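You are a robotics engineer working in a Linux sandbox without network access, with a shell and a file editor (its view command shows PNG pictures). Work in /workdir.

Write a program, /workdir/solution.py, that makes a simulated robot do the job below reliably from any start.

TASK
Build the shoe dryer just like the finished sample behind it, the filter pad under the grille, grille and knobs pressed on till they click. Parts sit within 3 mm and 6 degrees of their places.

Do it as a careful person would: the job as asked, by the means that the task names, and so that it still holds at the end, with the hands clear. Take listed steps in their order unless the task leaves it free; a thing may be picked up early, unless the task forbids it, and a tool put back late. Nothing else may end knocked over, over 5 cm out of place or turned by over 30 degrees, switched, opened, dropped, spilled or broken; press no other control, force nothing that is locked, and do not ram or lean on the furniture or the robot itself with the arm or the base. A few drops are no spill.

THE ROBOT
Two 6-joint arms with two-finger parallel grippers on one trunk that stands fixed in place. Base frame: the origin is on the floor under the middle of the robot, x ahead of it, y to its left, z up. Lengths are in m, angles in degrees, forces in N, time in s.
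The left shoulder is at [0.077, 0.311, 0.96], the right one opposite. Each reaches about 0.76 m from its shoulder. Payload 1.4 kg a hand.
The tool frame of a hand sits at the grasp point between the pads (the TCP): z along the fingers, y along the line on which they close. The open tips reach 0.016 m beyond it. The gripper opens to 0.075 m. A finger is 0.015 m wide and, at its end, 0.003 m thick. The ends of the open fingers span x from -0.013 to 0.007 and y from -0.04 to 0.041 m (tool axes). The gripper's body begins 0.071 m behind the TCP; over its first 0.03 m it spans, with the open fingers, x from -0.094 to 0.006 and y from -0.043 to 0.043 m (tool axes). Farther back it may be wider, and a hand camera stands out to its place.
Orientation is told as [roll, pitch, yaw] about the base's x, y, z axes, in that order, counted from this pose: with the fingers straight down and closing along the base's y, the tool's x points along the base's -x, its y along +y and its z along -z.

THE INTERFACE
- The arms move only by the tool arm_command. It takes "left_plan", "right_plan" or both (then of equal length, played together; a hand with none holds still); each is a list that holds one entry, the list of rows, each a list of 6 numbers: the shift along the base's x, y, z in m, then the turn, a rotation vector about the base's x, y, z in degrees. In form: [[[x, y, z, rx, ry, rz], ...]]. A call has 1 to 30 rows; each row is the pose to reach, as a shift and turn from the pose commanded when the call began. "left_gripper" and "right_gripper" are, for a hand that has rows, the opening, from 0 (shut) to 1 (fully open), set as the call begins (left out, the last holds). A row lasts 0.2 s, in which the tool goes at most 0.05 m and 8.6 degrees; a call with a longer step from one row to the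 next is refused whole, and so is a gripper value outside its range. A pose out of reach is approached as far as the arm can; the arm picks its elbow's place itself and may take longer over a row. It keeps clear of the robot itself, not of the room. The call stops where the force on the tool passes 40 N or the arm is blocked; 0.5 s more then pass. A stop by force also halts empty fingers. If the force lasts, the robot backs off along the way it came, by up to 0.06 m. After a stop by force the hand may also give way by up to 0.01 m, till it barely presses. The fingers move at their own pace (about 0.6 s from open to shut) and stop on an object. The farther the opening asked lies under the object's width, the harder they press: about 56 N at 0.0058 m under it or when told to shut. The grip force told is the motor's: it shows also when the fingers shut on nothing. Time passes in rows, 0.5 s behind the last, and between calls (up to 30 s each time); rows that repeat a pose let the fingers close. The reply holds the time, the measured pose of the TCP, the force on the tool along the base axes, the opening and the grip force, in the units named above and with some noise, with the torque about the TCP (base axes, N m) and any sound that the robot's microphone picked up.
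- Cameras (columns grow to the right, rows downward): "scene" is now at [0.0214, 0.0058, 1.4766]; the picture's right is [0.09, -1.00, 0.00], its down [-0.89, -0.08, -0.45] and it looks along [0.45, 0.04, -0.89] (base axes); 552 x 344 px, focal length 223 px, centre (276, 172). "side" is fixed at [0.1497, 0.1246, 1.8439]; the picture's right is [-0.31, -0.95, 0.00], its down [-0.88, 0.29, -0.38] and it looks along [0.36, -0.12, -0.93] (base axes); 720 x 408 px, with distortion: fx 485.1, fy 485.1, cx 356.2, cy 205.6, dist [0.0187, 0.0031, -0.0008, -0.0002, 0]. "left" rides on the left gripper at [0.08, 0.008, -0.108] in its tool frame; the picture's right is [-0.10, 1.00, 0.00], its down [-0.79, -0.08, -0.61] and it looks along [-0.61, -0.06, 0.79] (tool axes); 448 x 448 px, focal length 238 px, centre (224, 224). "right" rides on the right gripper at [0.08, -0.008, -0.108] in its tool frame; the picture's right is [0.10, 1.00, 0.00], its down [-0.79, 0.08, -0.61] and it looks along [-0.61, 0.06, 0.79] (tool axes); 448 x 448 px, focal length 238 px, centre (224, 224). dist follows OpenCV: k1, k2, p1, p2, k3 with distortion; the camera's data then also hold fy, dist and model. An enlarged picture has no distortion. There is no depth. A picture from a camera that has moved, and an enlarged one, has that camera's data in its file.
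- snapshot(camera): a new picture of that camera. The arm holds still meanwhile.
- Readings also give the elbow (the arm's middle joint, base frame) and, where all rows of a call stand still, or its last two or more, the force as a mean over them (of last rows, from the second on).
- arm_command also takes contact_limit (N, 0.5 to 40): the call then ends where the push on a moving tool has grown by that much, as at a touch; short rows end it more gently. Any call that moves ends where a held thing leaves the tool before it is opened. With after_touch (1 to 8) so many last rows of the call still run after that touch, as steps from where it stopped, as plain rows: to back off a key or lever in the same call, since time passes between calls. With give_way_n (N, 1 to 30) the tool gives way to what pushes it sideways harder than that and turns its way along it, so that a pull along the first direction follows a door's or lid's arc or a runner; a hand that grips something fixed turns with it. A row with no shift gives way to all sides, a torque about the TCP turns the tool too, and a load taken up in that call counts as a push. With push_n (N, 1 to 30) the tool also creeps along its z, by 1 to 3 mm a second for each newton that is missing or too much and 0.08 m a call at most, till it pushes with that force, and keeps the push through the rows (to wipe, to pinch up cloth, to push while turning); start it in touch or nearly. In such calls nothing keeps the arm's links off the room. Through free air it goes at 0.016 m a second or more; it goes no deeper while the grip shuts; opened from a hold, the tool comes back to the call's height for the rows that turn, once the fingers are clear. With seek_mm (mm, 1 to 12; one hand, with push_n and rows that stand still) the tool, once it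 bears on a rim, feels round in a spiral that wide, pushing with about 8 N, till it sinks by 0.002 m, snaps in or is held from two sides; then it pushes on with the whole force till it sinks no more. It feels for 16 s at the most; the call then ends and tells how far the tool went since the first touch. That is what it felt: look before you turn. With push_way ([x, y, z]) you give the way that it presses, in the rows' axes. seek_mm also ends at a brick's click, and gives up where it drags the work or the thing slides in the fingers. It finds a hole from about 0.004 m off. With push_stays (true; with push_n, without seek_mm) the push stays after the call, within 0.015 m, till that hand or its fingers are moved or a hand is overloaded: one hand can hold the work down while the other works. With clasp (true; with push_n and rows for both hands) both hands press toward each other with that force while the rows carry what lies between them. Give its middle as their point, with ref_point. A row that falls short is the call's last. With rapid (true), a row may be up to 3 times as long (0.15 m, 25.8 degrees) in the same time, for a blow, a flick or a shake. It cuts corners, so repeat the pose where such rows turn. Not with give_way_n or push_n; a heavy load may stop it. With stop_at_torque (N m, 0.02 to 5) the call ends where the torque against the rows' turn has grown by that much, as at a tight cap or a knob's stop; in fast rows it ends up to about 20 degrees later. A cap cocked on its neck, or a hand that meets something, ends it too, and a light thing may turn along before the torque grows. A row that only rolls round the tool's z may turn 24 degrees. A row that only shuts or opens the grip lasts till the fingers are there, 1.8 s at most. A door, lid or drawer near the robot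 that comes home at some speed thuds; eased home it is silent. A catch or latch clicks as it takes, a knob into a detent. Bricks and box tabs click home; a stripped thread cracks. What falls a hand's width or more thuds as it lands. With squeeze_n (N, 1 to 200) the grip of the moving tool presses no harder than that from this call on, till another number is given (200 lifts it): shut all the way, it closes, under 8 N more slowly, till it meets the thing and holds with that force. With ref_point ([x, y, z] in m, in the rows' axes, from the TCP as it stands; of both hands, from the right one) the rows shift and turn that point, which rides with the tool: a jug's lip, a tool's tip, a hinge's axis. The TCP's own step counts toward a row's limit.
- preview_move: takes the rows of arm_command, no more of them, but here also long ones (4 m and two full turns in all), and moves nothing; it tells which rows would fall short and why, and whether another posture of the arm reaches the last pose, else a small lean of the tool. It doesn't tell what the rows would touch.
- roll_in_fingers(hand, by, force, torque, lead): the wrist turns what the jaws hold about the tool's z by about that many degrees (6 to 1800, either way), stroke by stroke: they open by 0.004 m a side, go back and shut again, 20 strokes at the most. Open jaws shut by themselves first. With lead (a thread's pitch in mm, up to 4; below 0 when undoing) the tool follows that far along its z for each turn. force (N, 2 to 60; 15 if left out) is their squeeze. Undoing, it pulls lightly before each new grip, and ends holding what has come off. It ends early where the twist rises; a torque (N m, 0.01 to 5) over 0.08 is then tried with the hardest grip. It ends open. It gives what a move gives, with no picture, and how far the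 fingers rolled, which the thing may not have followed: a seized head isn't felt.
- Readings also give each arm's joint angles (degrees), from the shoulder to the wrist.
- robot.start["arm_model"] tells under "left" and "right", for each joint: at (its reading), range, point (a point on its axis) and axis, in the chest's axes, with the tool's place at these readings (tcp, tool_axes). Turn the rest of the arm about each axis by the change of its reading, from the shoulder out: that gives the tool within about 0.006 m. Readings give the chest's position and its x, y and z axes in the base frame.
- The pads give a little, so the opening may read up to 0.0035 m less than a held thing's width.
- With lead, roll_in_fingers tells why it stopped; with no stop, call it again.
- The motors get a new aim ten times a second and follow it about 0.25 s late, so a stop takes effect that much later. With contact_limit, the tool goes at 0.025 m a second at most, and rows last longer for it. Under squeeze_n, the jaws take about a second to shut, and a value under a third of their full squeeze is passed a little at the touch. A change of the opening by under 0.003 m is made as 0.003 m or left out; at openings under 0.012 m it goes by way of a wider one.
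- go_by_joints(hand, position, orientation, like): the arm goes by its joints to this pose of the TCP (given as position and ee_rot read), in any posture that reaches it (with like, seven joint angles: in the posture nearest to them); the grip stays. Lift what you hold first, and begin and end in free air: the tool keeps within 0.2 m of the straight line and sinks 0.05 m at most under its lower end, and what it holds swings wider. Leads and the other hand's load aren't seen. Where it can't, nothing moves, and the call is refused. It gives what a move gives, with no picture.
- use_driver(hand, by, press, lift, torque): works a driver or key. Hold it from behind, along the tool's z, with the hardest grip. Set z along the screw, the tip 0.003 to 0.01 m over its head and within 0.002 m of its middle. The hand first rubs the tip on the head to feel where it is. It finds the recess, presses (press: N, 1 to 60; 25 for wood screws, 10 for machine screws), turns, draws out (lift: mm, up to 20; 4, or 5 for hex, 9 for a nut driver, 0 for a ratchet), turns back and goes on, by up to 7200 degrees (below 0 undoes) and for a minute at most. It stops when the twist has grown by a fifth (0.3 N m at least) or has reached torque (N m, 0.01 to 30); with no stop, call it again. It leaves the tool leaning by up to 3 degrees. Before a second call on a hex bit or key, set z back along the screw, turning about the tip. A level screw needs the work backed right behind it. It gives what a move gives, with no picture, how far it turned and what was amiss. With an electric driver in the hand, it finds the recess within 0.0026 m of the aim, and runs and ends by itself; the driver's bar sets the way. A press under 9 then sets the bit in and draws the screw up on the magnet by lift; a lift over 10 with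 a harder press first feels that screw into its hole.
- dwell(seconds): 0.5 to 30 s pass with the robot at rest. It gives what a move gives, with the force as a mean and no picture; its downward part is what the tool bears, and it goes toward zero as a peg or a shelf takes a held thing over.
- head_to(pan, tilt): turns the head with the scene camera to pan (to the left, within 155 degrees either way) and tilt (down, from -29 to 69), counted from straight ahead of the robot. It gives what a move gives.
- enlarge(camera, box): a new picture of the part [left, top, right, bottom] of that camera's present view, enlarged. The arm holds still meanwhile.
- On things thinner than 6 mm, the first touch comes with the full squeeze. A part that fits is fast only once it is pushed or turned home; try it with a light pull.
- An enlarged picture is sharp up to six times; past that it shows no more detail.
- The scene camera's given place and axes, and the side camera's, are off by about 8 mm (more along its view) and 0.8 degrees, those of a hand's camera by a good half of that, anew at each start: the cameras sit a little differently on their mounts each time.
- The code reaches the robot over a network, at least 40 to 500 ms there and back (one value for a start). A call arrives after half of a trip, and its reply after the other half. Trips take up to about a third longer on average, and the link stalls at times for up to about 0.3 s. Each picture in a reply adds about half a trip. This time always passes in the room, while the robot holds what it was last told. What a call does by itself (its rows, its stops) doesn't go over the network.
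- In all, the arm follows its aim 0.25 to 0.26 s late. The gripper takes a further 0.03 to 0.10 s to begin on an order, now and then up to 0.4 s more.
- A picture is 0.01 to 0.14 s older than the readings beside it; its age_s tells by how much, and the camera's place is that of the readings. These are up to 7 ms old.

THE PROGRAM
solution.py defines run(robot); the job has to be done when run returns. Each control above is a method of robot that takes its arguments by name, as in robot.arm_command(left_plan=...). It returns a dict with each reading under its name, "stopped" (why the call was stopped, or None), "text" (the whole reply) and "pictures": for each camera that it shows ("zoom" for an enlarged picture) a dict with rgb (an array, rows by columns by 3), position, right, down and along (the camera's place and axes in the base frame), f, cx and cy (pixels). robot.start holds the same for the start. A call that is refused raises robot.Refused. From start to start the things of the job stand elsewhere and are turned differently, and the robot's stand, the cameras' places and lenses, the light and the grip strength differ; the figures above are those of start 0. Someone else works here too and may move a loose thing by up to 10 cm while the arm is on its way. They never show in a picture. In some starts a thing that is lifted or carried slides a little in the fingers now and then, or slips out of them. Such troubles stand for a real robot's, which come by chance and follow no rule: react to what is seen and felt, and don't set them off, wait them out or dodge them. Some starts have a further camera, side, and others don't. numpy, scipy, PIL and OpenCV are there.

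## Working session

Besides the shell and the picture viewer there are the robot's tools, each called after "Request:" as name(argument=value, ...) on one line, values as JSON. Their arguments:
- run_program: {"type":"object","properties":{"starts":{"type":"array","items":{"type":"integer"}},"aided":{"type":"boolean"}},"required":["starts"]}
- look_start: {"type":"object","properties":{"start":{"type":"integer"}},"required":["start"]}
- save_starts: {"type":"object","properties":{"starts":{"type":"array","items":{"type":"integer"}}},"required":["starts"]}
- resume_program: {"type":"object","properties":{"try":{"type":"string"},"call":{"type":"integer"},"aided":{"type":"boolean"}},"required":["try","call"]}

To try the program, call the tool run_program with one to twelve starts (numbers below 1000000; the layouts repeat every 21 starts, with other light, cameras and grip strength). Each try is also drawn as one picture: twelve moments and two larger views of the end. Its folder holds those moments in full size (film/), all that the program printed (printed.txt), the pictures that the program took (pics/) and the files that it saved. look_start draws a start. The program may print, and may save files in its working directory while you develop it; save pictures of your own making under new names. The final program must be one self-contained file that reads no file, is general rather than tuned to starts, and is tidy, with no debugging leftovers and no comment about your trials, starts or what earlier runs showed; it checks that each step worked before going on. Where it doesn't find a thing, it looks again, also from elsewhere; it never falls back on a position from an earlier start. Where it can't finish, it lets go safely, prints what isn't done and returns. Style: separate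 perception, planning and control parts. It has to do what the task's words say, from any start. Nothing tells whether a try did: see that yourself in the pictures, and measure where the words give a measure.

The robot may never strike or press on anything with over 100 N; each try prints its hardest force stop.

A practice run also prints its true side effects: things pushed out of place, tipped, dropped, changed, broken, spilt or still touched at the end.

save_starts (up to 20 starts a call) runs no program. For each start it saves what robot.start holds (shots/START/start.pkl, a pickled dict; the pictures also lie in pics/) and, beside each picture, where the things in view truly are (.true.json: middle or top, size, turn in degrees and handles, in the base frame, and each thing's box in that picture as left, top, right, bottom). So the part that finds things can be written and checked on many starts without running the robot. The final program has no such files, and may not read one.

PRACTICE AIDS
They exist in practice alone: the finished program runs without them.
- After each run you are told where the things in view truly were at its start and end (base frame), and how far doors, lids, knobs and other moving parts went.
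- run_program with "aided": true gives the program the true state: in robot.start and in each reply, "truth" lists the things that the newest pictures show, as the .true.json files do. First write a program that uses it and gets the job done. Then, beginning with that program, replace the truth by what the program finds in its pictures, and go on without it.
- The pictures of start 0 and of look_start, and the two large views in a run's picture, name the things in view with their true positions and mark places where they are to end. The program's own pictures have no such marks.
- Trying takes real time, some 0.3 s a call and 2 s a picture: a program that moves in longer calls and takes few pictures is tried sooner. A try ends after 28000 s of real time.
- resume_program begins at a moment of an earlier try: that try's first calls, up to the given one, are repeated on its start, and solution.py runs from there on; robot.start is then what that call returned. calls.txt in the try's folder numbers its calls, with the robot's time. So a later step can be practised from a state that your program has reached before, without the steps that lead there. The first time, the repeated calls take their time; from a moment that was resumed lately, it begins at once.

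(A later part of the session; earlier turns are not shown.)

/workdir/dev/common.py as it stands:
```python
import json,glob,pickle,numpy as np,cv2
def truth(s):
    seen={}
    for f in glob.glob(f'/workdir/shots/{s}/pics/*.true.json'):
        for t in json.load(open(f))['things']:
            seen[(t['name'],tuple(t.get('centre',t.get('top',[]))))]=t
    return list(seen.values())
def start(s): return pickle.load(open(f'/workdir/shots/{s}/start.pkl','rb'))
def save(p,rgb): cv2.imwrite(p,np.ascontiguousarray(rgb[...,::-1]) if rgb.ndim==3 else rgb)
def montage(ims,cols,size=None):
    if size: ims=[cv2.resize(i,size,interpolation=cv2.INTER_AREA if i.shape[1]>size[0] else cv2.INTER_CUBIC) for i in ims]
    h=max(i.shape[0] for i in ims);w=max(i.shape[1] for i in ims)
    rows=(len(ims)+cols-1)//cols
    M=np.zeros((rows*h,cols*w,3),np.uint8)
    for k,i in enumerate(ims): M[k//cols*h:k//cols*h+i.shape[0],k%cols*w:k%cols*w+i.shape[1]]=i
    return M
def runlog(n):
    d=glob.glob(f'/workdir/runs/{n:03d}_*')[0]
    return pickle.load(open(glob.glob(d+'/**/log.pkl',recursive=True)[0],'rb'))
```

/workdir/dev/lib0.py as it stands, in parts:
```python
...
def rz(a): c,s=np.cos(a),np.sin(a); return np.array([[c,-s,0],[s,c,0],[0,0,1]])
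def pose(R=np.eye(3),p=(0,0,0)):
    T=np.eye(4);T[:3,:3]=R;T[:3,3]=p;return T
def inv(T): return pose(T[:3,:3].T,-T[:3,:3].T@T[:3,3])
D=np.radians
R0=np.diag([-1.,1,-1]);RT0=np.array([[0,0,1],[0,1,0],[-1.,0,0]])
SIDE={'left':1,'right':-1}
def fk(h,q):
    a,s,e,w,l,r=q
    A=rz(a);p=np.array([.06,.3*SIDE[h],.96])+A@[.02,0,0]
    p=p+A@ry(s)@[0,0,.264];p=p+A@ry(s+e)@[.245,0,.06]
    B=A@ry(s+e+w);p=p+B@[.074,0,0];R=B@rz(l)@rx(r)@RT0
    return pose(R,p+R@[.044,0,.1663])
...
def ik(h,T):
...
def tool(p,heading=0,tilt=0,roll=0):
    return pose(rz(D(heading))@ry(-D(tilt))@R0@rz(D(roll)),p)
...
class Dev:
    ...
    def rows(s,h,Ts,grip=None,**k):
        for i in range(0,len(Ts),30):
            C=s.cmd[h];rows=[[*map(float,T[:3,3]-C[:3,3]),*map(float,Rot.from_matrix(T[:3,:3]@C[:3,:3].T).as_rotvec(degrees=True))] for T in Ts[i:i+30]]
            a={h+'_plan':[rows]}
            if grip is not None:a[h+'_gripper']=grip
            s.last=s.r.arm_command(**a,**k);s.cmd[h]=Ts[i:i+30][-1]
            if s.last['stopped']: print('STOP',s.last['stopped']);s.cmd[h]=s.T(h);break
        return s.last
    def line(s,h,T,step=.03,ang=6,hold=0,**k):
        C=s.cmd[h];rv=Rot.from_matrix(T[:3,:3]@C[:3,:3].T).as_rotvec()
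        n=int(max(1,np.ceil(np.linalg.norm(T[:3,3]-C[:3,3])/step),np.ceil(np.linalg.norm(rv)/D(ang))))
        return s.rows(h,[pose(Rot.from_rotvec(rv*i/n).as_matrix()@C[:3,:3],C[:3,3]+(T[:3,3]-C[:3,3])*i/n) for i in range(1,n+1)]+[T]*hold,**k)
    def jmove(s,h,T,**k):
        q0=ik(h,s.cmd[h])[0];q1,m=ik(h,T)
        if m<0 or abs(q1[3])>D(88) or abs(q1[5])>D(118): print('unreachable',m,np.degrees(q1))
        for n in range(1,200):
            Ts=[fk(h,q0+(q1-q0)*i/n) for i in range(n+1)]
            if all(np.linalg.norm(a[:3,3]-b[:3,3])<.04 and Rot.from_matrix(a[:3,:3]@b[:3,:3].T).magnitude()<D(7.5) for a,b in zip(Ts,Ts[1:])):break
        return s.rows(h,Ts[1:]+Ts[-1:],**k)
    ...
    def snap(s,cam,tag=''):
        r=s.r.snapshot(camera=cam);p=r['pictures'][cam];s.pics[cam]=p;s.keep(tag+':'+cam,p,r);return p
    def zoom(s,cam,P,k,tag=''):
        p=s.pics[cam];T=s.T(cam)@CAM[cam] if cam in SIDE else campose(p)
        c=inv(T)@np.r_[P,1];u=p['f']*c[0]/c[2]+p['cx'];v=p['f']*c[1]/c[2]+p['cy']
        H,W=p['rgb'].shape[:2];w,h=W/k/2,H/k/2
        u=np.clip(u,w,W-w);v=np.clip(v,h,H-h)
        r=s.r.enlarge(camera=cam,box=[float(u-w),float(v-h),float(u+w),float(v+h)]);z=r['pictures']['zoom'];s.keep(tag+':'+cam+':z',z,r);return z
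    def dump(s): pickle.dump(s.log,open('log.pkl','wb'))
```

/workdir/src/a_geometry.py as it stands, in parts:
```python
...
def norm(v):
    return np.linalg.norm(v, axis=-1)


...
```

```bash
cd /workdir/dev; cat > lib1.py <<'E'
OFF={'left':D([-0.71,-1.3,1.75,-3.49,-0.73,4.5]),'right':D([.31,.18,.3,-.96,.26,-2.59])}
TB=pose(rz(-np.pi/2),[.52,.03,.79])
def sh(x=0,y=0,z=0): return pose(p=[x,y,z])
def cm(h,T): return fk(h,ik(h,T)[0]-OFF[h])
def tr(d,h): return fk(h,ik(h,d.T(h))[0]+OFF[h])
def marg(h,T):
    q,m=ik(h,cm(h,T)) ;m=ik(h,T)[1]
    return min(m*600,88-abs(np.degrees(q[3])),88-abs(np.degrees(q[4])),118-abs(np.degrees(q[5])))
def settle(d,h,T,**k):
    qg=ik(h,cm(h,T))[0];amp=D([.45,.7,.7,.8,.8,.8])
    return d.rows(h,[fk(h,qg+amp*a*(-1)**i) for i,a in enumerate((1.3,1.15,1,.85,.7,.55,.4,.25,0))],**k)
def rep(d,h,tag):
    L=d.last;print(tag,'t',L['t'],'z',(tr(d,h)[:3,3]*1000).round(1),'F',L[h+'_ft_force'],'w',L[h+'_grip_width'],L[h+'_grip_force'],'stop',L['stopped'],[l for l in L['text'].split('\n') if not l.startswith(('left_','right_','t:','chest','head','truth'))][:4])
def where(d,h,name,near,tag):
    d.snap(h,tag);ts=[t for t in d.log[-1]['truth'] if t['name']==name]
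    if not ts: return None
    t=min(ts,key=lambda t:np.linalg.norm(np.array(t['centre'])-near));print('   truth',tag,t['centre'],t['yaw'],t['tilt'],t['foot_top_z']);return t
def pickplace(d,h,name,P,G,heads,hg,zp,H,tilts=(20,25,30,35,40,45),squeeze=200,show=True,opening=1.):
    best=[]
    for hd in heads:
        for sym in(0,180):
            for t in tilts:
                g=tool([0,0,hg],hd,t)@sh(z=-zp);G2=G@pose(rz(D(sym)))
                best.append((min(marg(h,sh(z=z)@X@g) for X in(P,G2) for z in(0,.05)) ,hd,sym,t,g,G2))
    m,hd,sym,t,g,G=max(best,key=lambda b:min(b[0],8)-b[3]*.01);print(name,'grasp',m,hd,sym,t)
    d.jmove(h,cm(h,sh(z=.17)@P@g),grip=opening);d.line(h,cm(h,sh(z=.05)@P@g));d.snap(h,name+' hover');d.line(h,cm(h,sh(z=.004)@P@g),step=.015);settle(d,h,P@g);rep(d,h,'at grasp')
    d.rows(h,[d.cmd[h]]*6,grip=0,squeeze_n=squeeze);rep(d,h,'shut')
    d.line(h,cm(h,sh(z=.17)@P@g));rep(d,h,'lifted');d.snap(h,name+' held')
    if show:
        o='left' if h=='right' else 'right';k=SIDE[h]
        d.jmove(h,tool([.40,.03*k,1.05],-70*k,100));d.jmove(o,tool([.40,-.09*k,1.05],70*k,85));d.snap(o,name+' under')
        c=(tr(d,h)@inv(g))[:3,3];d.zoom(o,c,2.2,name+' under')
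        d.jmove(o,tool([.27,-.46*k,.975]))
    d.jmove(h,cm(h,sh(z=.15)@G@g));return g,G
def align(d,h,name,G,g,z,H):
    T=sh(z=z)@G@g;d.line(h,cm(h,T))
    for i in range(3):
        settle(d,h,T);t=where(d,h,name,G[:3,3],name+' align')
        e=G[:3,3]+[0,0,z+H/2]-t['centre']
        if abs(e).max()<.00075:break
        T=sh(*e*.9)@T
    return T
E
cat > e6.py <<'E'
def run(robot):
    d=Dev(robot);h='right'
    try:
        for name,P,G,heads,hg,zp,H,z0,dz,sq in [
          ('timer knob',sh(.339,-.163,.74),TB@sh(.098,-.03135)@pose(rz(np.pi/2)),(0,30),.0115,.008,.018,.016,.018,200),
          ('filter pad',sh(.395,-.033,.74)@pose(rz(D(-42))),TB@sh(-.07,-.03135),(0,180),.016,.008,.018,.004,.012,6),
          ('filter grille',sh(.384,.065,.74)@pose(rz(D(-172))),TB@sh(-.07,-.03135),(0,180),.009,.010,.012,.012,.014,200),
          ('cedar block',sh(.61,-.271,.74)@pose(rz(D(17))),TB@sh(0,-.03135),(0,90,180,270),.036,.004,.045,.004,.026,200),
          ('short duct',sh(.558,-.366,.74)@pose(rz(D(82))),TB@sh(.093,.03025),(0,90,180,270),.066,.002,.094,.004,.028,200),
          ('mitten nozzle',sh(.472,-.196,.74)@pose(rz(D(73))),TB@sh(.093,.03025,.058),(0,90,180,270),.036,.002,.058,.018,.02,200)]:
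            g,G=pickplace(d,h,name,P,G,heads,hg,zp,H,squeeze=sq)
            T=align(d,h,name,G,g,z0,H);rep(d,h,'aligned')
            n=int(round(dz/.004))
            for i in range(1,n+1):
                d.line(h,cm(h,sh(z=-dz*i/n)@T),hold=2);rep(d,h,f'down {dz*i/n*1000:.0f}')
            where(d,h,name,G[:3,3],name+' down')
            if name in('timer knob','filter grille'):
                d.rows(h,[d.cmd[h]]*10,push_n=25,push_way=[0,0,-1]);rep(d,h,'push');where(d,h,name,G[:3,3],name+' pushed');d.cmd[h]=d.T(h)
            w=d.last[h+'_grip_width'];d.rows(h,[d.cmd[h]]*3,grip=min(1,(w+.014)/.075));rep(d,h,'open')
            d.line(h,sh(z=.05)@d.cmd[h],step=.015);where(d,h,name,G[:3,3],name+' left');d.line(h,sh(z=.1)@d.cmd[h])
    finally: d.dump()
E
cat lib0.py lib1.py e6.py > ../solution.py
```

```text
(no output)
```

Request:
run_program(starts=[0], aided=true)

```text
start 0: the program crashed; ended at 37 s after 18 calls; force stops 0; side effects: none; picture: runs/010_start0/film.png
truly, at the start (base frame, m): long duct middle [0.531, 0.485, 0.807], turned 52.0 degrees; long duct middle [0.343, -0.328, 0.807], turned -67.0 degrees; short duct middle [0.517, 0.231, 0.787], turned -39.0 degrees; short duct middle [0.558, -0.366, 0.787], turned 82.0 degrees; shoe nozzle middle [0.549, -0.191, 0.763], turned 82.0 degrees; shoe nozzle middle [0.576, 0.348, 0.763], turned 89.0 degrees; mitten nozzle middle [0.627, 0.24, 0.769], turned 59.0 degrees; mitten nozzle middle [0.472, -0.196, 0.769], turned 73.0 degrees; filter pad middle [0.395, -0.033, 0.749], turned -42.0 degrees; cedar block middle [0.61, -0.271, 0.762], turned 17.0 degrees; filter grille middle [0.384, 0.065, 0.746], turned -172.0 degrees; heat knob middle [0.375, 0.139, 0.749],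 turned -58.0 degrees; timer knob middle [0.339, -0.163, 0.749], turned -98.0 degrees
truly, at the end (base frame, m): long duct middle [0.531, 0.485, 0.807], turned 52.0 degrees; long duct middle [0.343, -0.328, 0.807], turned -67.0 degrees; short duct middle [0.517, 0.231, 0.787], turned -39.0 degrees; short duct middle [0.558, -0.366, 0.787], turned 82.0 degrees; shoe nozzle middle [0.549, -0.191, 0.763], turned 82.0 degrees; shoe nozzle middle [0.576, 0.348, 0.763], turned 89.0 degrees; mitten nozzle middle [0.627, 0.24, 0.769], turned 59.0 degrees; mitten nozzle middle [0.472, -0.196, 0.769], turned 73.0 degrees; filter pad middle [0.395, -0.033, 0.749], turned -42.0 degrees; cedar block middle [0.61, -0.271, 0.762], turned 17.0 degrees; filter grille middle [0.384, 0.065, 0.746], turned -172.0 degrees; heat knob middle [0.375, 0.139, 0.749], turned -58.0 degrees; timer knob middle [0.406, -0.197, 0.749], turned -97.0 degrees; dryer base middle [0.52, 0.03, 0.771], turned -90.0 degrees
timer knob grasp 38.780266844502655 0 0 20
at grasp t 9.2 z [ 337.3 -162.2  759.2] F [0.1, -0.6, 0.2] w 0.0751 0.0 stop None ["right joints allow a turn about the tool's z of: [90.0, -160.0]"]
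shut t 11.6 z [ 336.4 -163.3  758.6] F [-0.2, 1.4, -0.7] w 0.0 41.3 stop None ["right joints allow a turn about the tool's z of: [90.0, -160.0]"]
lifted t 13.5 z [ 335.  -164.7  925.3] F [-0.3, -1.4, -1.8] w 0.0 41.2 stop None ["right joints allow a turn about the tool's z of: [90.0, -160.0]"]
   truth timer knob align [0.406, -0.197, 0.749] -97.0 0 [0.74, 0.758]
Traceback (most recent call last):
  File "solution.py", line 125, in run
    T=align(d,h,name,G,g,z0,H);rep(d,h,'aligned')
  File "solution.py", line 109, in align
    settle(d,h,T);t=where(d,h,name,G[:3,3],name+' align')
    ~~~~~~^^^^^^^
  File "solution.py", line 82, in settle
    return d.rows(h,[fk(h,qg+amp*a*(-1)**i) for i,a in enumerate((1.3,1.15,1,.85,.7,.55,.4,.25,0))],**k)
           ~~~~~~^^^^^^^^^^^^^^^^^^^^^^^^^^^^^^^^^^^^^^^^^^^^^^^^^^^^^^^^^^^^^^^^^^^^^^^^^^^^^^^^^^^^^^^
  File "solution.py", line 47, in rows
    s.last=s.r.arm_command(**a,**k);s.cmd[h]=Ts[i:i+30][-1]
           ~~~~~~~~~~~~~~~^^^^^^^^^
Refused: row 1 steps farther than a row can; nothing moved
```

```bash
cd /workdir/dev; python - <<'E'
import re
s=open('lib1.py').read()
old=s[s.index("def pickplace"):s.index("    d.rows(h,[d.cmd[h]]*6,grip=0")]
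new='''def pickplace(d,h,name,P,G0,heads,hg,zp,H,tilts=(20,25,30,35,40,45),squeeze=200,show=True,opening=1.):
    for attempt in range(3):
        best=[]
        for hd in heads:
            for sym in(0,180) if name!='shoe nozzle' else (0,):
                for t in tilts:
                    g=tool([0,0,hg],hd,t)@sh(z=-zp);G2=G0@pose(rz(D(sym)))
                    best.append((min(marg(h,sh(z=z)@X@g) for X in(P,G2) for z in(0,.05)) ,hd,sym,t,g,G2))
        m,hd,sym,t,g,G=max(best,key=lambda b:min(b[0],8)-b[3]*.01);print(name,'grasp',m,hd,sym,t)
        d.jmove(h,cm(h,sh(z=.17)@P@g),grip=opening);d.line(h,cm(h,sh(z=.06)@P@g));t=where(d,h,name,P[:3,3],name+' hover')
        if t is None or np.linalg.norm((np.array(t['centre'])-P[:3,3])[:2])<.012:break
        P=sh(*t['centre'][:2],.74)@pose(rz(D(t['yaw'])))@sh(0,.0105*(name=='shoe nozzle'));d.line(h,sh(z=.1)@d.cmd[h])
    d.line(h,cm(h,sh(z=.004)@P@g),step=.015);settle(d,h,P@g);rep(d,h,'at grasp')
'''
open('lib1.py','w').write(s.replace(old,new))
E
cat lib0.py lib1.py e6.py > ../solution.py; python -c "
from common import *
L=runlog(10)
for l in L: print(l['tag'],[t['centre'] for t in l['truth'] if t['name']=='timer knob'])
"
```

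```text
timer knob hover:right [[0.391, -0.19, 0.749]]
timer knob held:right [[0.406, -0.197, 0.749]]
timer knob under:left [[0.406, -0.197, 0.749]]
timer knob under:left:z [[0.406, -0.197, 0.749]]
timer knob align:right [[0.406, -0.197, 0.749]]
```

Request:
run_program(starts=[0], aided=true)

```text
start 0: the program crashed; ended at 106 s after 54 calls; force stops 0; side effects: sd base is still touched; picture: runs/011_start0/film.png
truly, at the start (base frame, m): long duct middle [0.531, 0.485, 0.807], turned 52.0 degrees; long duct middle [0.343, -0.328, 0.807], turned -67.0 degrees; short duct middle [0.517, 0.231, 0.787], turned -39.0 degrees; short duct middle [0.558, -0.366, 0.787], turned 82.0 degrees; shoe nozzle middle [0.549, -0.191, 0.763], turned 82.0 degrees; shoe nozzle middle [0.576, 0.348, 0.763], turned 89.0 degrees; mitten nozzle middle [0.627, 0.24, 0.769], turned 59.0 degrees; mitten nozzle middle [0.472, -0.196, 0.769], turned 73.0 degrees; filter pad middle [0.395, -0.033, 0.749], turned -42.0 degrees; cedar block middle [0.61, -0.271, 0.762], turned 17.0 degrees; filter grille middle [0.384, 0.065, 0.746], turned -172.0 degrees; heat knob middle [0.375, 0.139, 0.749], turned -58.0 degrees; timer knob middle [0.339, -0.163, 0.749], turned -98.0 degrees
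truly, at the end (base frame, m): long duct middle [0.531, 0.485, 0.807], turned 52.0 degrees; long duct middle [0.343, -0.328, 0.807], turned -67.0 degrees; short duct middle [0.517, 0.231, 0.787], turned -39.0 degrees; short duct middle [0.558, -0.366, 0.787], turned 82.0 degrees; shoe nozzle middle [0.549, -0.191, 0.763], turned 82.0 degrees; shoe nozzle middle [0.576, 0.348, 0.763], turned 89.0 degrees; mitten nozzle middle [0.627, 0.24, 0.769], turned 59.0 degrees; mitten nozzle middle [0.472, -0.196, 0.769], turned 73.0 degrees; filter pad middle [0.349, -0.106, 0.749], turned -43.0 degrees; cedar block middle [0.61, -0.271, 0.762], turned 17.0 degrees; filter grille middle [0.384, 0.065, 0.746], turned -172.0 degrees; heat knob middle [0.375, 0.139, 0.749], turned -58.0 degrees; timer knob middle [0.488, -0.068, 0.8], turned -98.0 degrees; dryer base middle [0.52, 0.03, 0.771], turned -90.0 degrees
 z [487.2 -65.5 811.6] F [-0.8, -0.3, 2.2] w 0.0269 55.6 stop None ["right joints allow a turn about the tool's z of: [80.0, -150.0]"]
   truth timer knob down [0.488, -0.068, 0.801] -99.0 0 [0.792, 0.81]
push t 51.0 z [487.2 -66.  808.1] F [-5.6, -2.7, 19.2] w 0.0269 55.8 stop None ["right joints allow a turn about the tool's z of: [80.0, -150.0]", 'heard: snap']
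   truth timer knob pushed [0.488, -0.068, 0.8] -98.0 1 [0.791, 0.809]
open t 53.0 z [490.4 -62.9 803.2] F [-5.4, -0.9, 17.4] w 0.0408 0.6 stop None ["right joints allow a turn about the tool's z of: [80.0, -150.0]"]
   truth timer knob left [0.488, -0.068, 0.8] -98.0 0 [0.791, 0.809]
filter pad grasp 10.773967641467818 0 180 40
   truth filter pad hover [0.349, -0.106, 0.749] -43.0 0 [0.74, 0.758]
filter pad grasp 10.773967641467818 0 180 40
   truth filter pad hover [0.349, -0.106, 0.749] -43.0 0 [0.74, 0.758]
at grasp t 70.7 z [344.5 -98.1 753.2] F [-14.7, -0.7, 26.0] w 0.0738 0.0 stop None ["right joints allow a turn about the tool's z of: [20.0, -220.0]"]
shut t 77.4 z [347.  -95.5 752.9] F [-10.0, 1.9, 24.4] w 0.0632 8.3 stop None ["right joints allow a turn about the tool's z of: [20.0, -220.0]"]
lifted t 81.0 z [ 344.6 -102.1  885.1] F [-0.9, -2.1, -0.1] w 0.0194 0.1 stop None ["right joints allow a turn about the tool's z of: [20.0, -220.0]"]
   truth filter pad align [0.349, -0.106, 0.749] -43.0 0 [0.74, 0.758]
Traceback (most recent call last):
  File "solution.py", line 129, in run
    T=align(d,h,name,G,g,z0,H);rep(d,h,'aligned')
  File "solution.py", line 113, in align
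    settle(d,h,T);t=where(d,h,name,G[:3,3],name+' align')
    ~~~~~~^^^^^^^
  File "solution.py", line 82, in settle
    return d.rows(h,[fk(h,qg+amp*a*(-1)**i) for i,a in enumerate((1.3,1.15,1,.85,.7,.55,.4,.25,0))],**k)
           ~~~~~~^^^^^^^^^^^^^^^^^^^^^^^^^^^^^^^^^^^^^^^^^^^^^^^^^^^^^^^^^^^^^^^^^^^^^^^^^^^^^^^^^^^^^^^
  File "solution.py", line 47, in rows
    s.last=s.r.arm_command(**a,**k);s.cmd[h]=Ts[i:i+30][-1]
           ~~~~~~~~~~~~~~~^^^^^^^^^
Refused: row 1 steps farther than a row can; nothing moved
```

```bash
cd /workdir/dev; cut -c1-170 ../runs/011_start0/printed.txt | head -30; python -c "
from common import *
L=runlog(11)
print([l['tag'] for l in L])
save('/workdir/v/a.png',montage([l['pic']['rgb'] for l in L[1:5]+L[-9:-5]],4))
print(L[-1]['read'])
"
```

```text
timer knob grasp 38.780266844502655 0 0 20
   truth timer knob hover [0.339, -0.163, 0.749] -98.0 0 [0.74, 0.758]
at grasp t 8.9 z [ 336.5 -162.3  759. ] F [-0.1, -0.9, 0.1] w 0.0751 0.0 stop None ["right joints allow a turn about the tool's z of: [90.0, -160.0]"]
shut t 11.3 z [ 336.7 -162.6  759. ] F [-0.2, -0.7, -0.3] w 0.0269 56.0 stop None ["right joints allow a turn about the tool's z of: [90.0, -160.0]"]
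lifted t 13.3 z [ 335.2 -164.8  925. ] F [-0.2, 0.8, -1.8] w 0.0269 56.0 stop None ["right joints allow a turn about the tool's z of: [90.0, -160.0]"]
   truth timer knob align [0.487, -0.071, 0.814] -99.0 0 [0.805, 0.823]
   truth timer knob align [0.488, -0.068, 0.813] -99.0 0 [0.804, 0.822]
   truth timer knob align [0.489, -0.068, 0.817] -99.0 0 [0.808, 0.826]
aligned t 41.8 z [487.8 -66.1 827.7] F [-1.6, -1.2, 0.2] w 0.0269 56.1 stop None ["right joints allow a turn about the tool's z of: [80.0, -150.0]"]
down 4 t 43.6 z [488.4 -64.9 825.4] F [-0.1, 0.1, -0.3] w 0.0269 55.4 stop None ["right joints allow a turn about the tool's z of: [80.0, -150.0]"]
down 9 t 45.0 z [487.6 -65.3 821.3] F [0.1, 0.3, 1.8] w 0.0269 55.8 stop None ["right joints allow a turn about the tool's z of: [80.0, -150.0]"]
down 13 t 46.4 z [487.1 -65.3 816.9] F [-0.3, -0.8, 0.6] w 0.0269 55.8 stop None ["right joints allow a turn about the tool's z of: [80.0, -150.0]"]
down 18 t 47.8 z [487.2 -65.5 811.6] F [-0.8, -0.3, 2.2] w 0.0269 55.6 stop None ["right joints allow a turn about the tool's z of: [80.0, -150.0]"]
   truth timer knob down [0.488, -0.068, 0.801] -99.0 0 [0.792, 0.81]
push t 51.0 z [487.2 -66.  808.1] F [-5.6, -2.7, 19.2] w 0.0269 55.8 stop None ["right joints allow a turn about the tool's z of: [80.0, -150.0]", 'heard: snap']
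   truth timer knob pushed [0.488, -0.068, 0.8] -98.0 1 [0.791, 0.809]
open t 53.0 z [490.4 -62.9 803.2] F [-5.4, -0.9, 17.4] w 0.0408 0.6 stop None ["right joints allow a turn about the tool's z of: [80.0, -150.0]"]
   truth timer knob left [0.488, -0.068, 0.8] -98.0 0 [0.791, 0.809]
filter pad grasp 10.773967641467818 0 180 40
   truth filter pad hover [0.349, -0.106, 0.749] -43.0 0 [0.74, 0.758]
filter pad grasp 10.773967641467818 0 180 40
   truth filter pad hover [0.349, -0.106, 0.749] -43.0 0 [0.74, 0.758]
at grasp t 70.7 z [344.5 -98.1 753.2] F [-14.7, -0.7, 26.0] w 0.0738 0.0 stop None ["right joints allow a turn about the tool's z of: [20.0, -220.0]"]
shut t 77.4 z [347.  -95.5 752.9] F [-10.0, 1.9, 24.4] w 0.0632 8.3 stop None ["right joints allow a turn about the tool's z of: [20.0, -220.0]"]
lifted t 81.0 z [ 344.6 -102.1  885.1] F [-0.9, -2.1, -0.1] w 0.0194 0.1 stop None ["right joints allow a turn about the tool's z of: [20.0, -220.0]"]
   truth filter pad align [0.349, -0.106, 0.749] -43.0 0 [0.74, 0.758]
Traceback (most recent call last):
['timer knob hover:right', 'timer knob held:right', 'timer knob under:left', 'timer knob under:left:z', 'timer knob align:right', 'timer knob align:right', 'timer knob align:right', 'timer knob down:right', 'timer knob pushed:right', 'timer knob left:right', 'filter pad hover:right', 'filter pad hover:right', 'filter pad held:right', 'filter pad under:left', 'filter pad under:left:z', 'filter pad align:right']
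{'stopped': None, 't': 104.8, 'left_position': [0.2704, 0.4583, 0.9743], 'left_ee_rot': [-0.1, -0.1, -0.2], 'left_ft_force': [-0.6, -0.1, -0.8], 'left_ft_torque': [0.0, -0.05, -0.01], 'left_grip_width': 0.0751, 'left_grip_force': 0.1, 'left_joint angles': [-32.0, 6.0, 0.0, 99.6, 74.4, 89.9, -32.1], 'left_elbow': [0.1002, 0.3251, 1.223], 'right_position': [0.4929, 0.0953, 0.7876], 'right_ee_rot': [1.0, -40.3, 86.4], 'right_ft_force': [-0.3, -1.5, 2.5], 'right_ft_torque': [-0.04, 0.02, 0.01], 'right_grip_width': 0.0, 'right_grip_force': 21.3, 'right_joint angles': [36.7, 64.9, 0.0, 53.6, 33.6, 59.7, -42.3], 'right_elbow': [0.2682, -0.1449, 1.0719], "right joints allow a turn about the tool's z of": [160.0, -70.0], 'chest position': [-0.0002, 0.0, 0.96], 'chest axes': [[1.0, 0.0, 0.0001], [0.0, 1.0, 0.0], [-0.0001, 0.0, 1.0]], 'head pan, tilt': [4.9, 63.2]}
```

View /workdir/v/a.png

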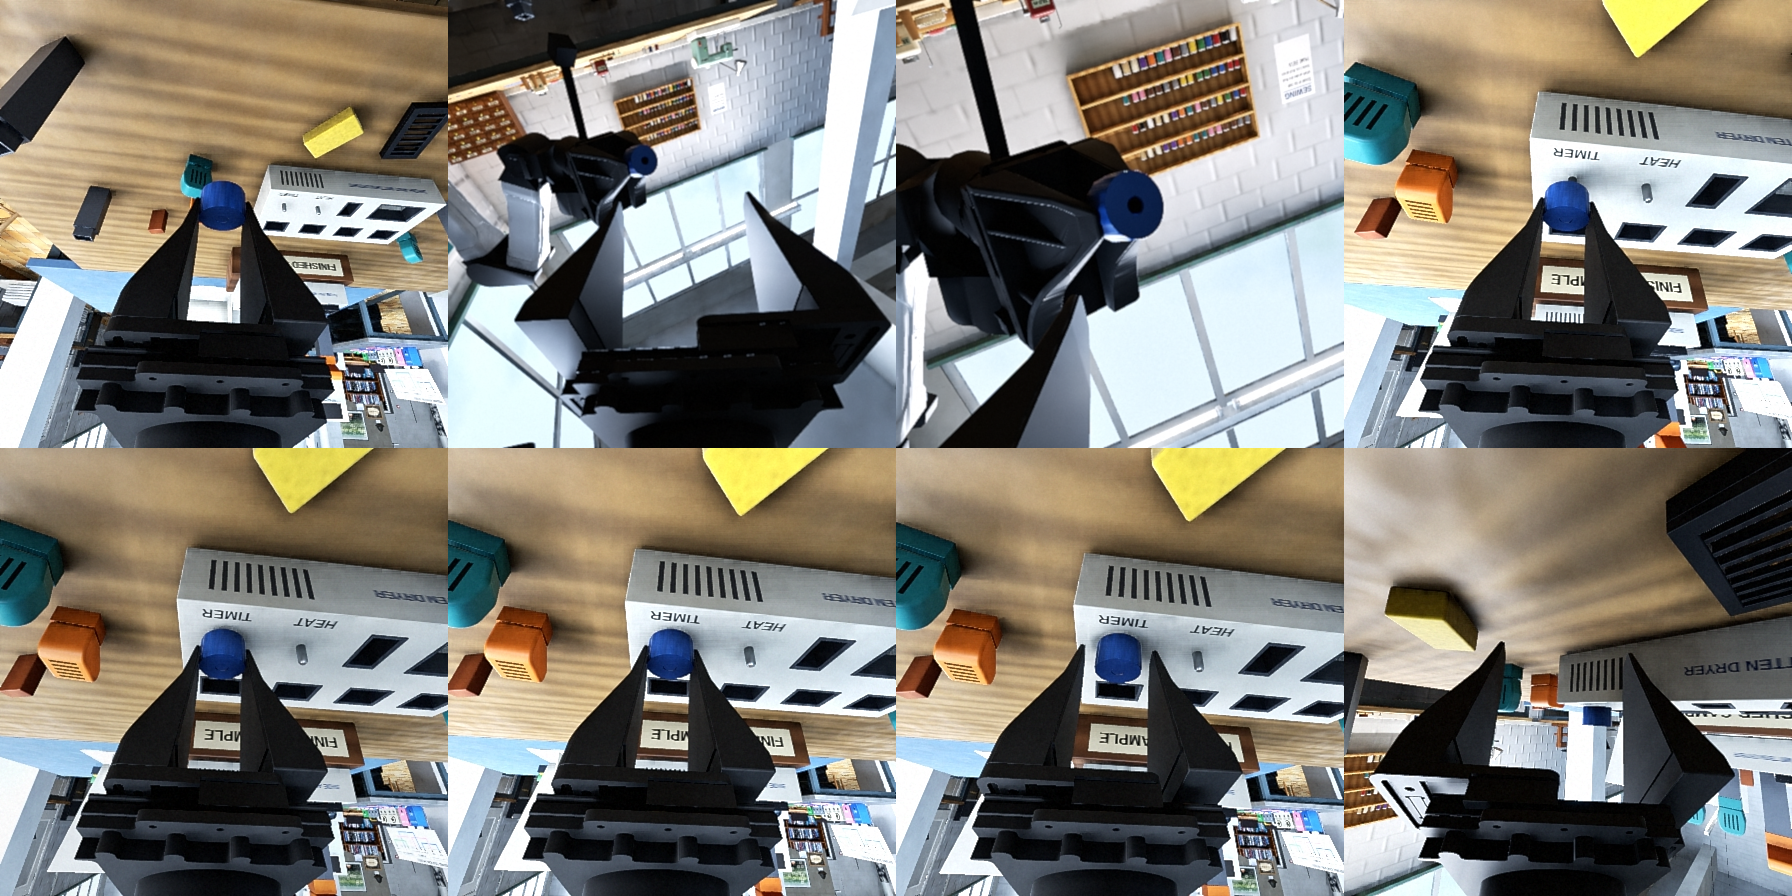

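```bash
cd /workdir/dev; cat >> lib1.py <<'E'
def resync(d,h):
    e=(d.T(h)-d.cmd[h])[:3,3]*1000;T=d.cmd[h];t0=d.last['t']
    d.last=d.r.go_by_joints(hand=h,position=T[:3,3].tolist(),orientation=Rot.from_matrix(T[:3,:3]@R0.T).as_euler('xyz',degrees=True).tolist())
    print('resync',e.round(1),((d.T(h)-T)[:3,3]*1000).round(1),'dt',d.last['t']-t0)
E
sed -i "s/;d.cmd\[h\]=d.T(h)$//; s/d.line(h,sh(z=.1)@d.cmd\[h\])$/d.line(h,sh(z=.1)@d.cmd[h]);resync(d,h)/" e6.py; sed -i "s/\[l for l in L\['text'\].split('\\\\n') if not l.startswith((/[l for l in L['text'].split('\\\\n') if not l.startswith(('right j','left j',/" lib1.py
sed -i "s/g,G=pickplace(d,h,name,P,G,heads,hg,zp,H,squeeze=sq)/g,G=pickplace(d,h,name,P,G,heads,hg,zp,H,squeeze=sq,show=name not in('timer knob','filter pad','cedar block'))/" e6.py
cat lib0.py lib1.py e6.py > ../solution.py; tail -22 e6.py | cut -c1-200
```

```text
def run(robot):
    d=Dev(robot);h='right'
    try:
        for name,P,G,heads,hg,zp,H,z0,dz,sq in [
          ('timer knob',sh(.339,-.163,.74),TB@sh(.098,-.03135)@pose(rz(np.pi/2)),(0,30),.0115,.008,.018,.016,.018,200),
          ('filter pad',sh(.395,-.033,.74)@pose(rz(D(-42))),TB@sh(-.07,-.03135),(0,180),.016,.008,.018,.004,.012,6),
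          ('filter grille',sh(.384,.065,.74)@pose(rz(D(-172))),TB@sh(-.07,-.03135),(0,180),.009,.010,.012,.012,.014,200),
          ('cedar block',sh(.61,-.271,.74)@pose(rz(D(17))),TB@sh(0,-.03135),(0,90,180,270),.036,.004,.045,.004,.026,200),
          ('short duct',sh(.558,-.366,.74)@pose(rz(D(82))),TB@sh(.093,.03025),(0,90,180,270),.066,.002,.094,.004,.028,200),
          ('mitten nozzle',sh(.472,-.196,.74)@pose(rz(D(73))),TB@sh(.093,.03025,.058),(0,90,180,270),.036,.002,.058,.018,.02,200)]:
            g,G=pickplace(d,h,name,P,G,heads,hg,zp,H,squeeze=sq,show=name not in('timer knob','filter pad','cedar block'))
            T=align(d,h,name,G,g,z0,H);rep(d,h,'aligned')
            n=int(round(dz/.004))
            for i in range(1,n+1):
                d.line(h,cm(h,sh(z=-dz*i/n)@T),hold=2);rep(d,h,f'down {dz*i/n*1000:.0f}')
            where(d,h,name,G[:3,3],name+' down')
            if name in('timer knob','filter grille'):
                d.rows(h,[d.cmd[h]]*10,push_n=25,push_way=[0,0,-1]);rep(d,h,'push');where(d,h,name,G[:3,3],name+' pushed')
            w=d.last[h+'_grip_width'];d.rows(h,[d.cmd[h]]*3,grip=min(1,(w+.014)/.075));rep(d,h,'open')
            d.line(h,sh(z=.05)@d.cmd[h],step=.015);where(d,h,name,G[:3,3],name+' left');d.line(h,sh(z=.1)@d.cmd[h]);resync(d,h)
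    finally: d.dump()
```

Request:
run_program(starts=[0], aided=true)

```text
start 0: the program crashed; ended at 82 s after 51 calls; force stops 0; side effects: none; picture: runs/012_start0/film.png
truly, at the start (base frame, m): long duct middle [0.531, 0.485, 0.807], turned 52.0 degrees; long duct middle [0.343, -0.328, 0.807], turned -67.0 degrees; short duct middle [0.517, 0.231, 0.787], turned -39.0 degrees; short duct middle [0.558, -0.366, 0.787], turned 82.0 degrees; shoe nozzle middle [0.549, -0.191, 0.763], turned 82.0 degrees; shoe nozzle middle [0.576, 0.348, 0.763], turned 89.0 degrees; mitten nozzle middle [0.627, 0.24, 0.769], turned 59.0 degrees; mitten nozzle middle [0.472, -0.196, 0.769], turned 73.0 degrees; filter pad middle [0.395, -0.033, 0.749], turned -42.0 degrees; cedar block middle [0.61, -0.271, 0.762], turned 17.0 degrees; filter grille middle [0.384, 0.065, 0.746], turned -172.0 degrees; heat knob middle [0.375, 0.139, 0.749], turned -58.0 degrees; timer knob middle [0.339, -0.163, 0.749], turned -98.0 degrees
truly, at the end (base frame, m): long duct middle [0.531, 0.485, 0.807], turned 52.0 degrees; long duct middle [0.343, -0.328, 0.807], turned -67.0 degrees; short duct middle [0.517, 0.231, 0.787], turned -39.0 degrees; short duct middle [0.558, -0.366, 0.787], turned 82.0 degrees; shoe nozzle middle [0.549, -0.191, 0.763], turned 82.0 degrees; shoe nozzle middle [0.576, 0.348, 0.763], turned 89.0 degrees; mitten nozzle middle [0.627, 0.24, 0.769], turned 59.0 degrees; mitten nozzle middle [0.472, -0.196, 0.769], turned 73.0 degrees; filter pad middle [0.488, 0.1, 0.779], turned 90.0 degrees; cedar block middle [0.61, -0.271, 0.762], turned 17.0 degrees; filter grille middle [0.384, 0.065, 0.746], turned -172.0 degrees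; heat knob middle [0.375, 0.139, 0.749], turned -58.0 degrees; timer knob middle [0.488, -0.068, 0.8], turned -98.0 degrees; dryer base middle [0.52, 0.03, 0.771], turned -90.0 degrees
ap']
   truth timer knob pushed [0.488, -0.068, 0.8] -98.0 0 [0.791, 0.809]
open t 34.6 z [489.4 -62.9 803.3] F [-4.2, -0.2, 18.0] w 0.0408 1.1 stop None []
   truth timer knob left [0.488, -0.068, 0.8] -98.0 0 [0.791, 0.809]
resync [ -1.2  -2.1 -52. ] [-0.8 -0.7  3.6] dt 1.0999999999999943
filter pad grasp 10.773967641467818 0 180 40
   truth filter pad hover [0.395, -0.033, 0.749] -42.0 0 [0.74, 0.758]
at grasp t 47.9 z [391.2 -29.3 763. ] F [-0.1, -1.0, 1.1] w 0.0748 0.1 stop None []
shut t 52.9 z [391.3 -29.  763.1] F [1.0, -0.6, 0.6] w 0.0316 7.2 stop None []
lifted t 54.8 z [391.2 -32.1 927.9] F [-0.6, -1.0, -1.9] w 0.0316 7.3 stop None []
   truth filter pad align [0.489, 0.094, 0.802] 90.0 1 [0.792, 0.811]
   truth filter pad align [0.487, 0.099, 0.802] 89.0 1 [0.792, 0.811]
   truth filter pad align [0.489, 0.099, 0.799] 89.0 0 [0.79, 0.809]
aligned t 71.0 z [488.5 100.6 813.2] F [-5.1, -3.7, -0.6] w 0.0316 7.0 stop None []
down 4 t 72.8 z [488.8 100.5 813.6] F [-0.4, 0.8, -0.5] w 0.0316 6.7 stop None []
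down 8 t 74.3 z [488.8 101.7 813.8] F [0.0, 1.1, -0.7] w 0.0316 6.9 stop None []
down 12 t 75.7 z [489.  101.6 813.4] F [0.5, 0.6, 1.0] w 0.0316 6.8 stop None []
   truth filter pad down [0.489, 0.1, 0.8] 89.0 0 [0.79, 0.809]
open t 77.7 z [488.3 101.3 812.6] F [-1.2, -0.3, -0.2] w 0.0456 0.0 stop None []
   truth filter pad left [0.488, 0.1, 0.779] 90.0 0 [0.77, 0.788]
Traceback (most recent call last):
  File "solution.py", line 141, in run
    d.line(h,sh(z=.05)@d.cmd[h],step=.015);where(d,h,name,G[:3,3],name+' left');d.line(h,sh(z=.1)@d.cmd[h]);resync(d,h)
                                                                                                            ~~~~~~^^^^^
  File "solution.py", line 120, in resync
    d.last=d.r.go_by_joints(hand=h,position=T[:3,3].tolist(),orientation=Rot.from_matrix(T[:3,:3]@R0.T).as_euler('xyz',degrees=True).tolist())
           ~~~~~~~~~~~~~~~~^^^^^^^^^^^^^^^^^^^^^^^^^^^^^^^^^^^^^^^^^^^^^^^^^^^^^^^^^^^^^^^^^^^^^^^^^^^^^^^^^^^^^^^^^^^^^^^^^^^^^^^^^^^^^^^^^^^
Refused: it found no way there; nothing moved
```

```bash
cd /workdir/dev; cut -c1-170 ../runs/012_start0/printed.txt | head -20; python -c "
from common import *
L=runlog(12)
print([l['tag'] for l in L])
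save('/workdir/v/a.png',montage([l['pic']['rgb'] for l in L[-8:]],4))
for l in L[-6:]: print(l['read']['right_position'],l['read']['right_ee_rot'],l['read']['right_joint angles'],l['cmd']['right'][:3,3])
"; tail -25 ../runs/012_start0/calls.txt
```

```text
timer knob grasp 38.780266844502655 0 0 20
   truth timer knob hover [0.339, -0.163, 0.749] -98.0 0 [0.74, 0.758]
at grasp t 8.9 z [ 334.9 -163.1  758.6] F [-2.6, -0.4, 0.3] w 0.0751 0.1 stop None []
shut t 11.3 z [ 335.1 -163.4  759. ] F [-0.6, -0.4, -0.6] w 0.0269 56.0 stop None []
lifted t 13.3 z [ 335.2 -163.8  925.1] F [-1.7, -0.1, -0.8] w 0.0269 55.8 stop None []
   truth timer knob align [0.488, -0.07, 0.814] -99.0 0 [0.805, 0.823]
   truth timer knob align [0.488, -0.068, 0.815] -99.0 0 [0.806, 0.824]
aligned t 23.4 z [485.9 -66.4 824.9] F [-1.5, -0.6, 0.0] w 0.0269 54.9 stop None []
down 4 t 25.2 z [486.1 -65.8 823.9] F [0.8, -0.2, 0.5] w 0.0269 55.6 stop None []
down 9 t 26.6 z [486.4 -65.8 821.2] F [-0.3, 0.5, 0.4] w 0.0269 55.5 stop None []
down 13 t 28.0 z [486.3 -65.9 818.8] F [-0.6, 0.4, 0.2] w 0.0269 55.6 stop None []
down 18 t 29.4 z [486.3 -66.  811.4] F [0.4, 0.0, 1.0] w 0.0269 55.8 stop None []
   truth timer knob down [0.488, -0.068, 0.801] -99.0 0 [0.792, 0.81]
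push t 32.6 z [485.8 -65.5 807.8] F [-4.3, -1.4, 20.0] w 0.0269 55.8 stop None ['heard: snap']
   truth timer knob pushed [0.488, -0.068, 0.8] -98.0 0 [0.791, 0.809]
open t 34.6 z [489.4 -62.9 803.3] F [-4.2, -0.2, 18.0] w 0.0408 1.1 stop None []
   truth timer knob left [0.488, -0.068, 0.8] -98.0 0 [0.791, 0.809]
resync [ -1.2  -2.1 -52. ] [-0.8 -0.7  3.6] dt 1.0999999999999943
filter pad grasp 10.773967641467818 0 180 40
   truth filter pad hover [0.395, -0.033, 0.749] -42.0 0 [0.74, 0.758]
['timer knob hover:right', 'timer knob held:right', 'timer knob align:right', 'timer knob align:right', 'timer knob down:right', 'timer knob pushed:right', 'timer knob left:right', 'filter pad hover:right', 'filter pad held:right', 'filter pad align:right', 'filter pad align:right', 'filter pad align:right', 'filter pad down:right', 'filter pad left:right']
[0.3929, -0.0347, 0.9309] [0.9, -40.3, -44.8] [48.6, 35.0, 0.0, 72.4, 74.3, 130.3, 93.6] [ 0.3928935  -0.03224214  0.93509086]
[0.4876, 0.0916, 0.8185] [2.2, -39.5, 86.3] [36.7, 62.3, 0.0, 51.0, 40.4, 59.4, -43.1] [0.48780165 0.09094912 0.8181073 ]
[0.4865, 0.0964, 0.818] [2.6, -39.3, 85.9] [37.1, 63.4, 0.0, 49.0, 41.3, 59.5, -42.5] [0.48750997 0.09632729 0.81901502]
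[0.4877, 0.0967, 0.8152] [2.7, -39.2, 85.8] [37.1, 64.0, 0.0, 48.4, 41.4, 59.6, -42.5] [0.48898271 0.09720712 0.81992325]
[0.4882, 0.0977, 0.8154] [2.5, -39.5, 85.9] [37.1, 63.9, 0.0, 48.5, 41.0, 59.5, -42.4] [0.48872179 0.09814217 0.8115184 ]
[0.4879, 0.0974, 0.853] [3.2, -39.1, 85.6] [37.1, 63.7, 0.0, 40.2, 50.2, 59.5, -42.5] [0.48872179 0.09814217 0.8615184 ]
26 39.3 s go_by_joints
27 41.7 s arm_command
28 43.3 s arm_command
29 43.6 s snapshot
30 45.3 s arm_command
31 47.9 s arm_command
32 52.9 s arm_command
33 54.8 s arm_command
34 55.1 s snapshot
35 60.6 s arm_command
36 62.4 s arm_command
37 65.0 s arm_command
38 65.3 s snapshot
39 68.0 s arm_command
40 68.3 s snapshot
41 71.0 s arm_command
42 71.3 s snapshot
43 72.8 s arm_command
44 74.3 s arm_command
45 75.7 s arm_command
46 76.0 s snapshot
47 77.7 s arm_command
48 79.5 s arm_command
49 79.7 s snapshot
50 81.2 s arm_command
```

View /workdir/v/a.png

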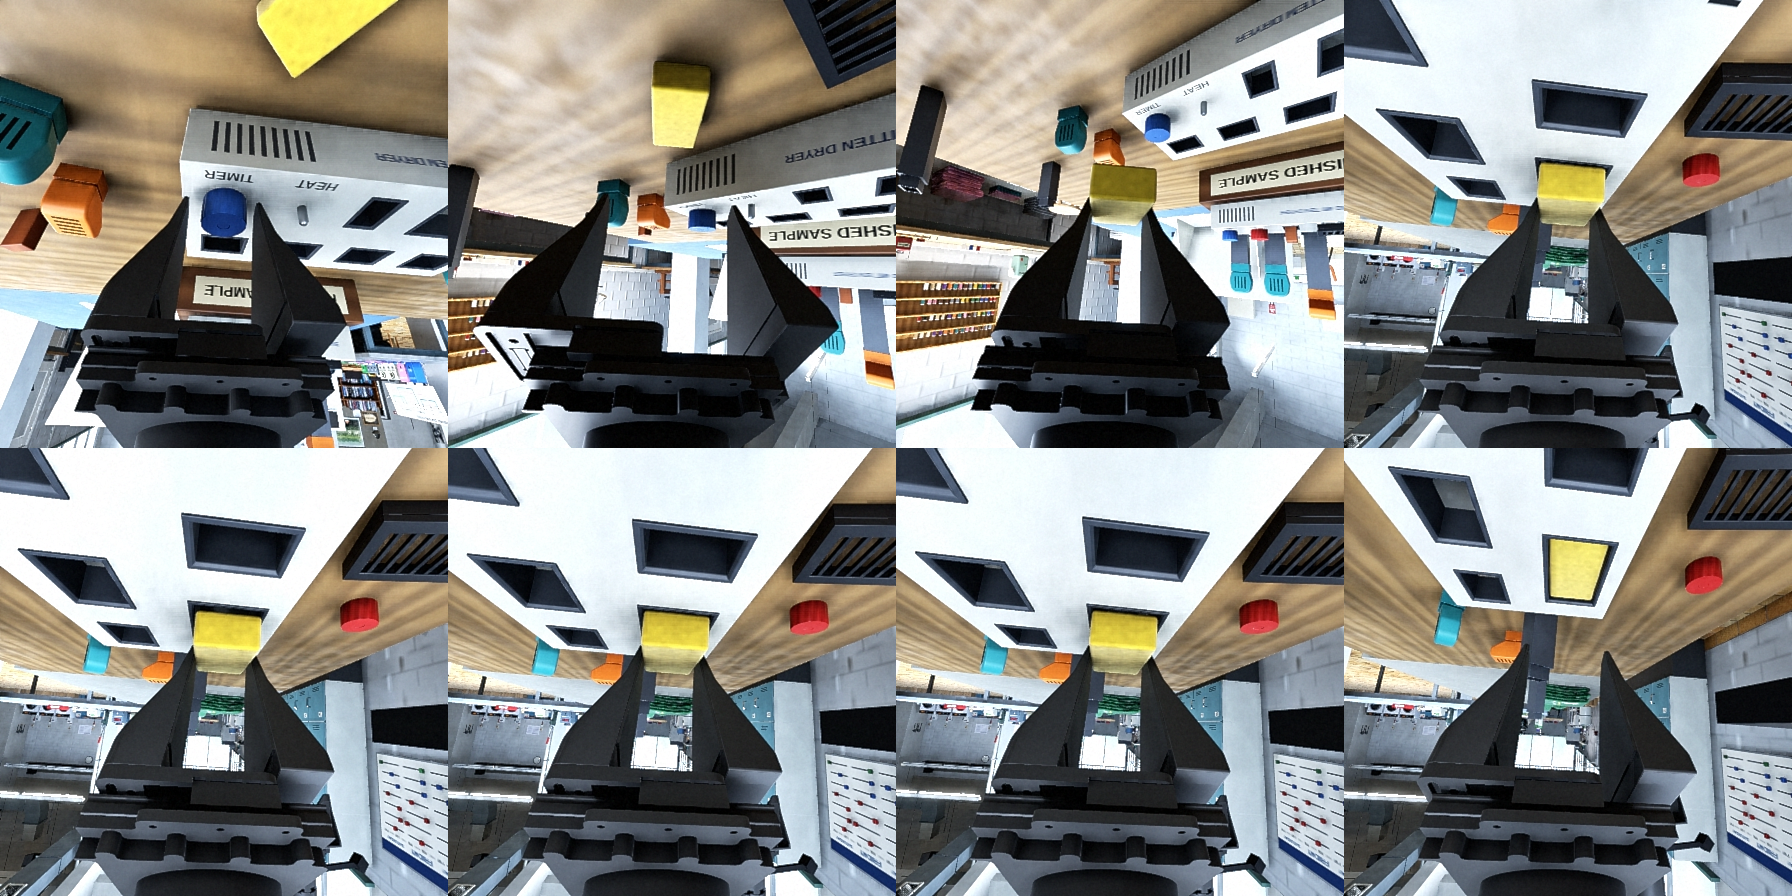

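```bash
cd /workdir/dev; cat >> lib1.py <<'E'
AMP=D([.45,.7,.7,.8,.8,.8])
def resync(d,h):
    T=d.cmd[h];q=ik(h,T)[0];d.rows(h,[fk(h,q+AMP*a*(-1)**i) for i,a in enumerate((1.3,1.15,1,.85,.7,.55,.4,.25,0))])
    e=(d.T(h)-T)[:3,3]*1000;print('resync',e.round(1),Rot.from_matrix(d.T(h)[:3,:3]@T[:3,:3].T).as_rotvec(degrees=True).round(1))
    if np.linalg.norm(e)>4: d.cmd[h]=d.T(h)
def wiggle(d,h,T,z0,z1,n,a=1.):
    return d.rows(h,[fk(h,ik(h,cm(h,sh(z=z0+(z1-z0)*min(1,(i+1)/(n-1)))@T))[0]+AMP*a*(-1)**i*(i<n-1)) for i in range(n)])
E
cat > e7.py <<'E'
def run(robot):
    d=Dev(robot);h='right'
    try:
        for name,P,G,heads,hg,zp,H,z0,dz,sq in [
          ('filter grille',sh(.384,.065,.74)@pose(rz(D(-172))),TB@sh(-.07,-.03135),(0,180),.010,.010,.012,.012,.016,200),
          ('cedar block',sh(.61,-.271,.74)@pose(rz(D(17))),TB@sh(0,-.03135),(0,90,180,270),.036,.004,.045,.008,.032,200),
          ('short duct',sh(.558,-.366,.74)@pose(rz(D(82))),TB@sh(.093,.03025),(0,90,180,270),.066,.002,.094,.008,.036,200),
          ('mitten nozzle',sh(.472,-.196,.74)@pose(rz(D(73))),TB@sh(.093,.03025,.058),(0,90,180,270),.036,.002,.058,.022,.026,200)]:
            g,G=pickplace(d,h,name,P,G,heads,hg,zp,H,squeeze=sq,show=name not in('timer knob','filter pad','cedar block'))
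            T=align(d,h,name,G,g,z0,H);rep(d,h,'aligned')
            n=int(round(dz/.006))
            for i in range(n):
                wiggle(d,h,T,-dz*i/n,-dz*(i+1)/n,7);rep(d,h,f'down {dz*(i+1)/n*1000:.0f}')
            where(d,h,name,G[:3,3],name+' down')
            for e in (.01,.02,.03,.04,.05,.06) if name=='filter grille' else (.01,.02):
                d.line(h,cm(h,sh(z=-dz-e)@T),hold=2);rep(d,h,f'push {e}');print('      dq',np.degrees(ik(h,d.cmd[h])[0]-ik(h,d.T(h))[0]).round(2),d.last[h+'_ft_torque'])
                if d.last['stopped']:break
            where(d,h,name,G[:3,3],name+' pushed');d.line(h,cm(h,sh(z=-dz)@T),hold=2)
            w=d.last[h+'_grip_width'];d.rows(h,[d.cmd[h]]*3,grip=min(1,(w+.014)/.075));rep(d,h,'open')
            d.line(h,sh(z=.05)@d.cmd[h],step=.015);where(d,h,name,G[:3,3],name+' left');d.line(h,sh(z=.06)@d.cmd[h]);resync(d,h)
    finally: d.dump()
E
cat lib0.py lib1.py e7.py > ../solution.py
```

```text
(no output)
```

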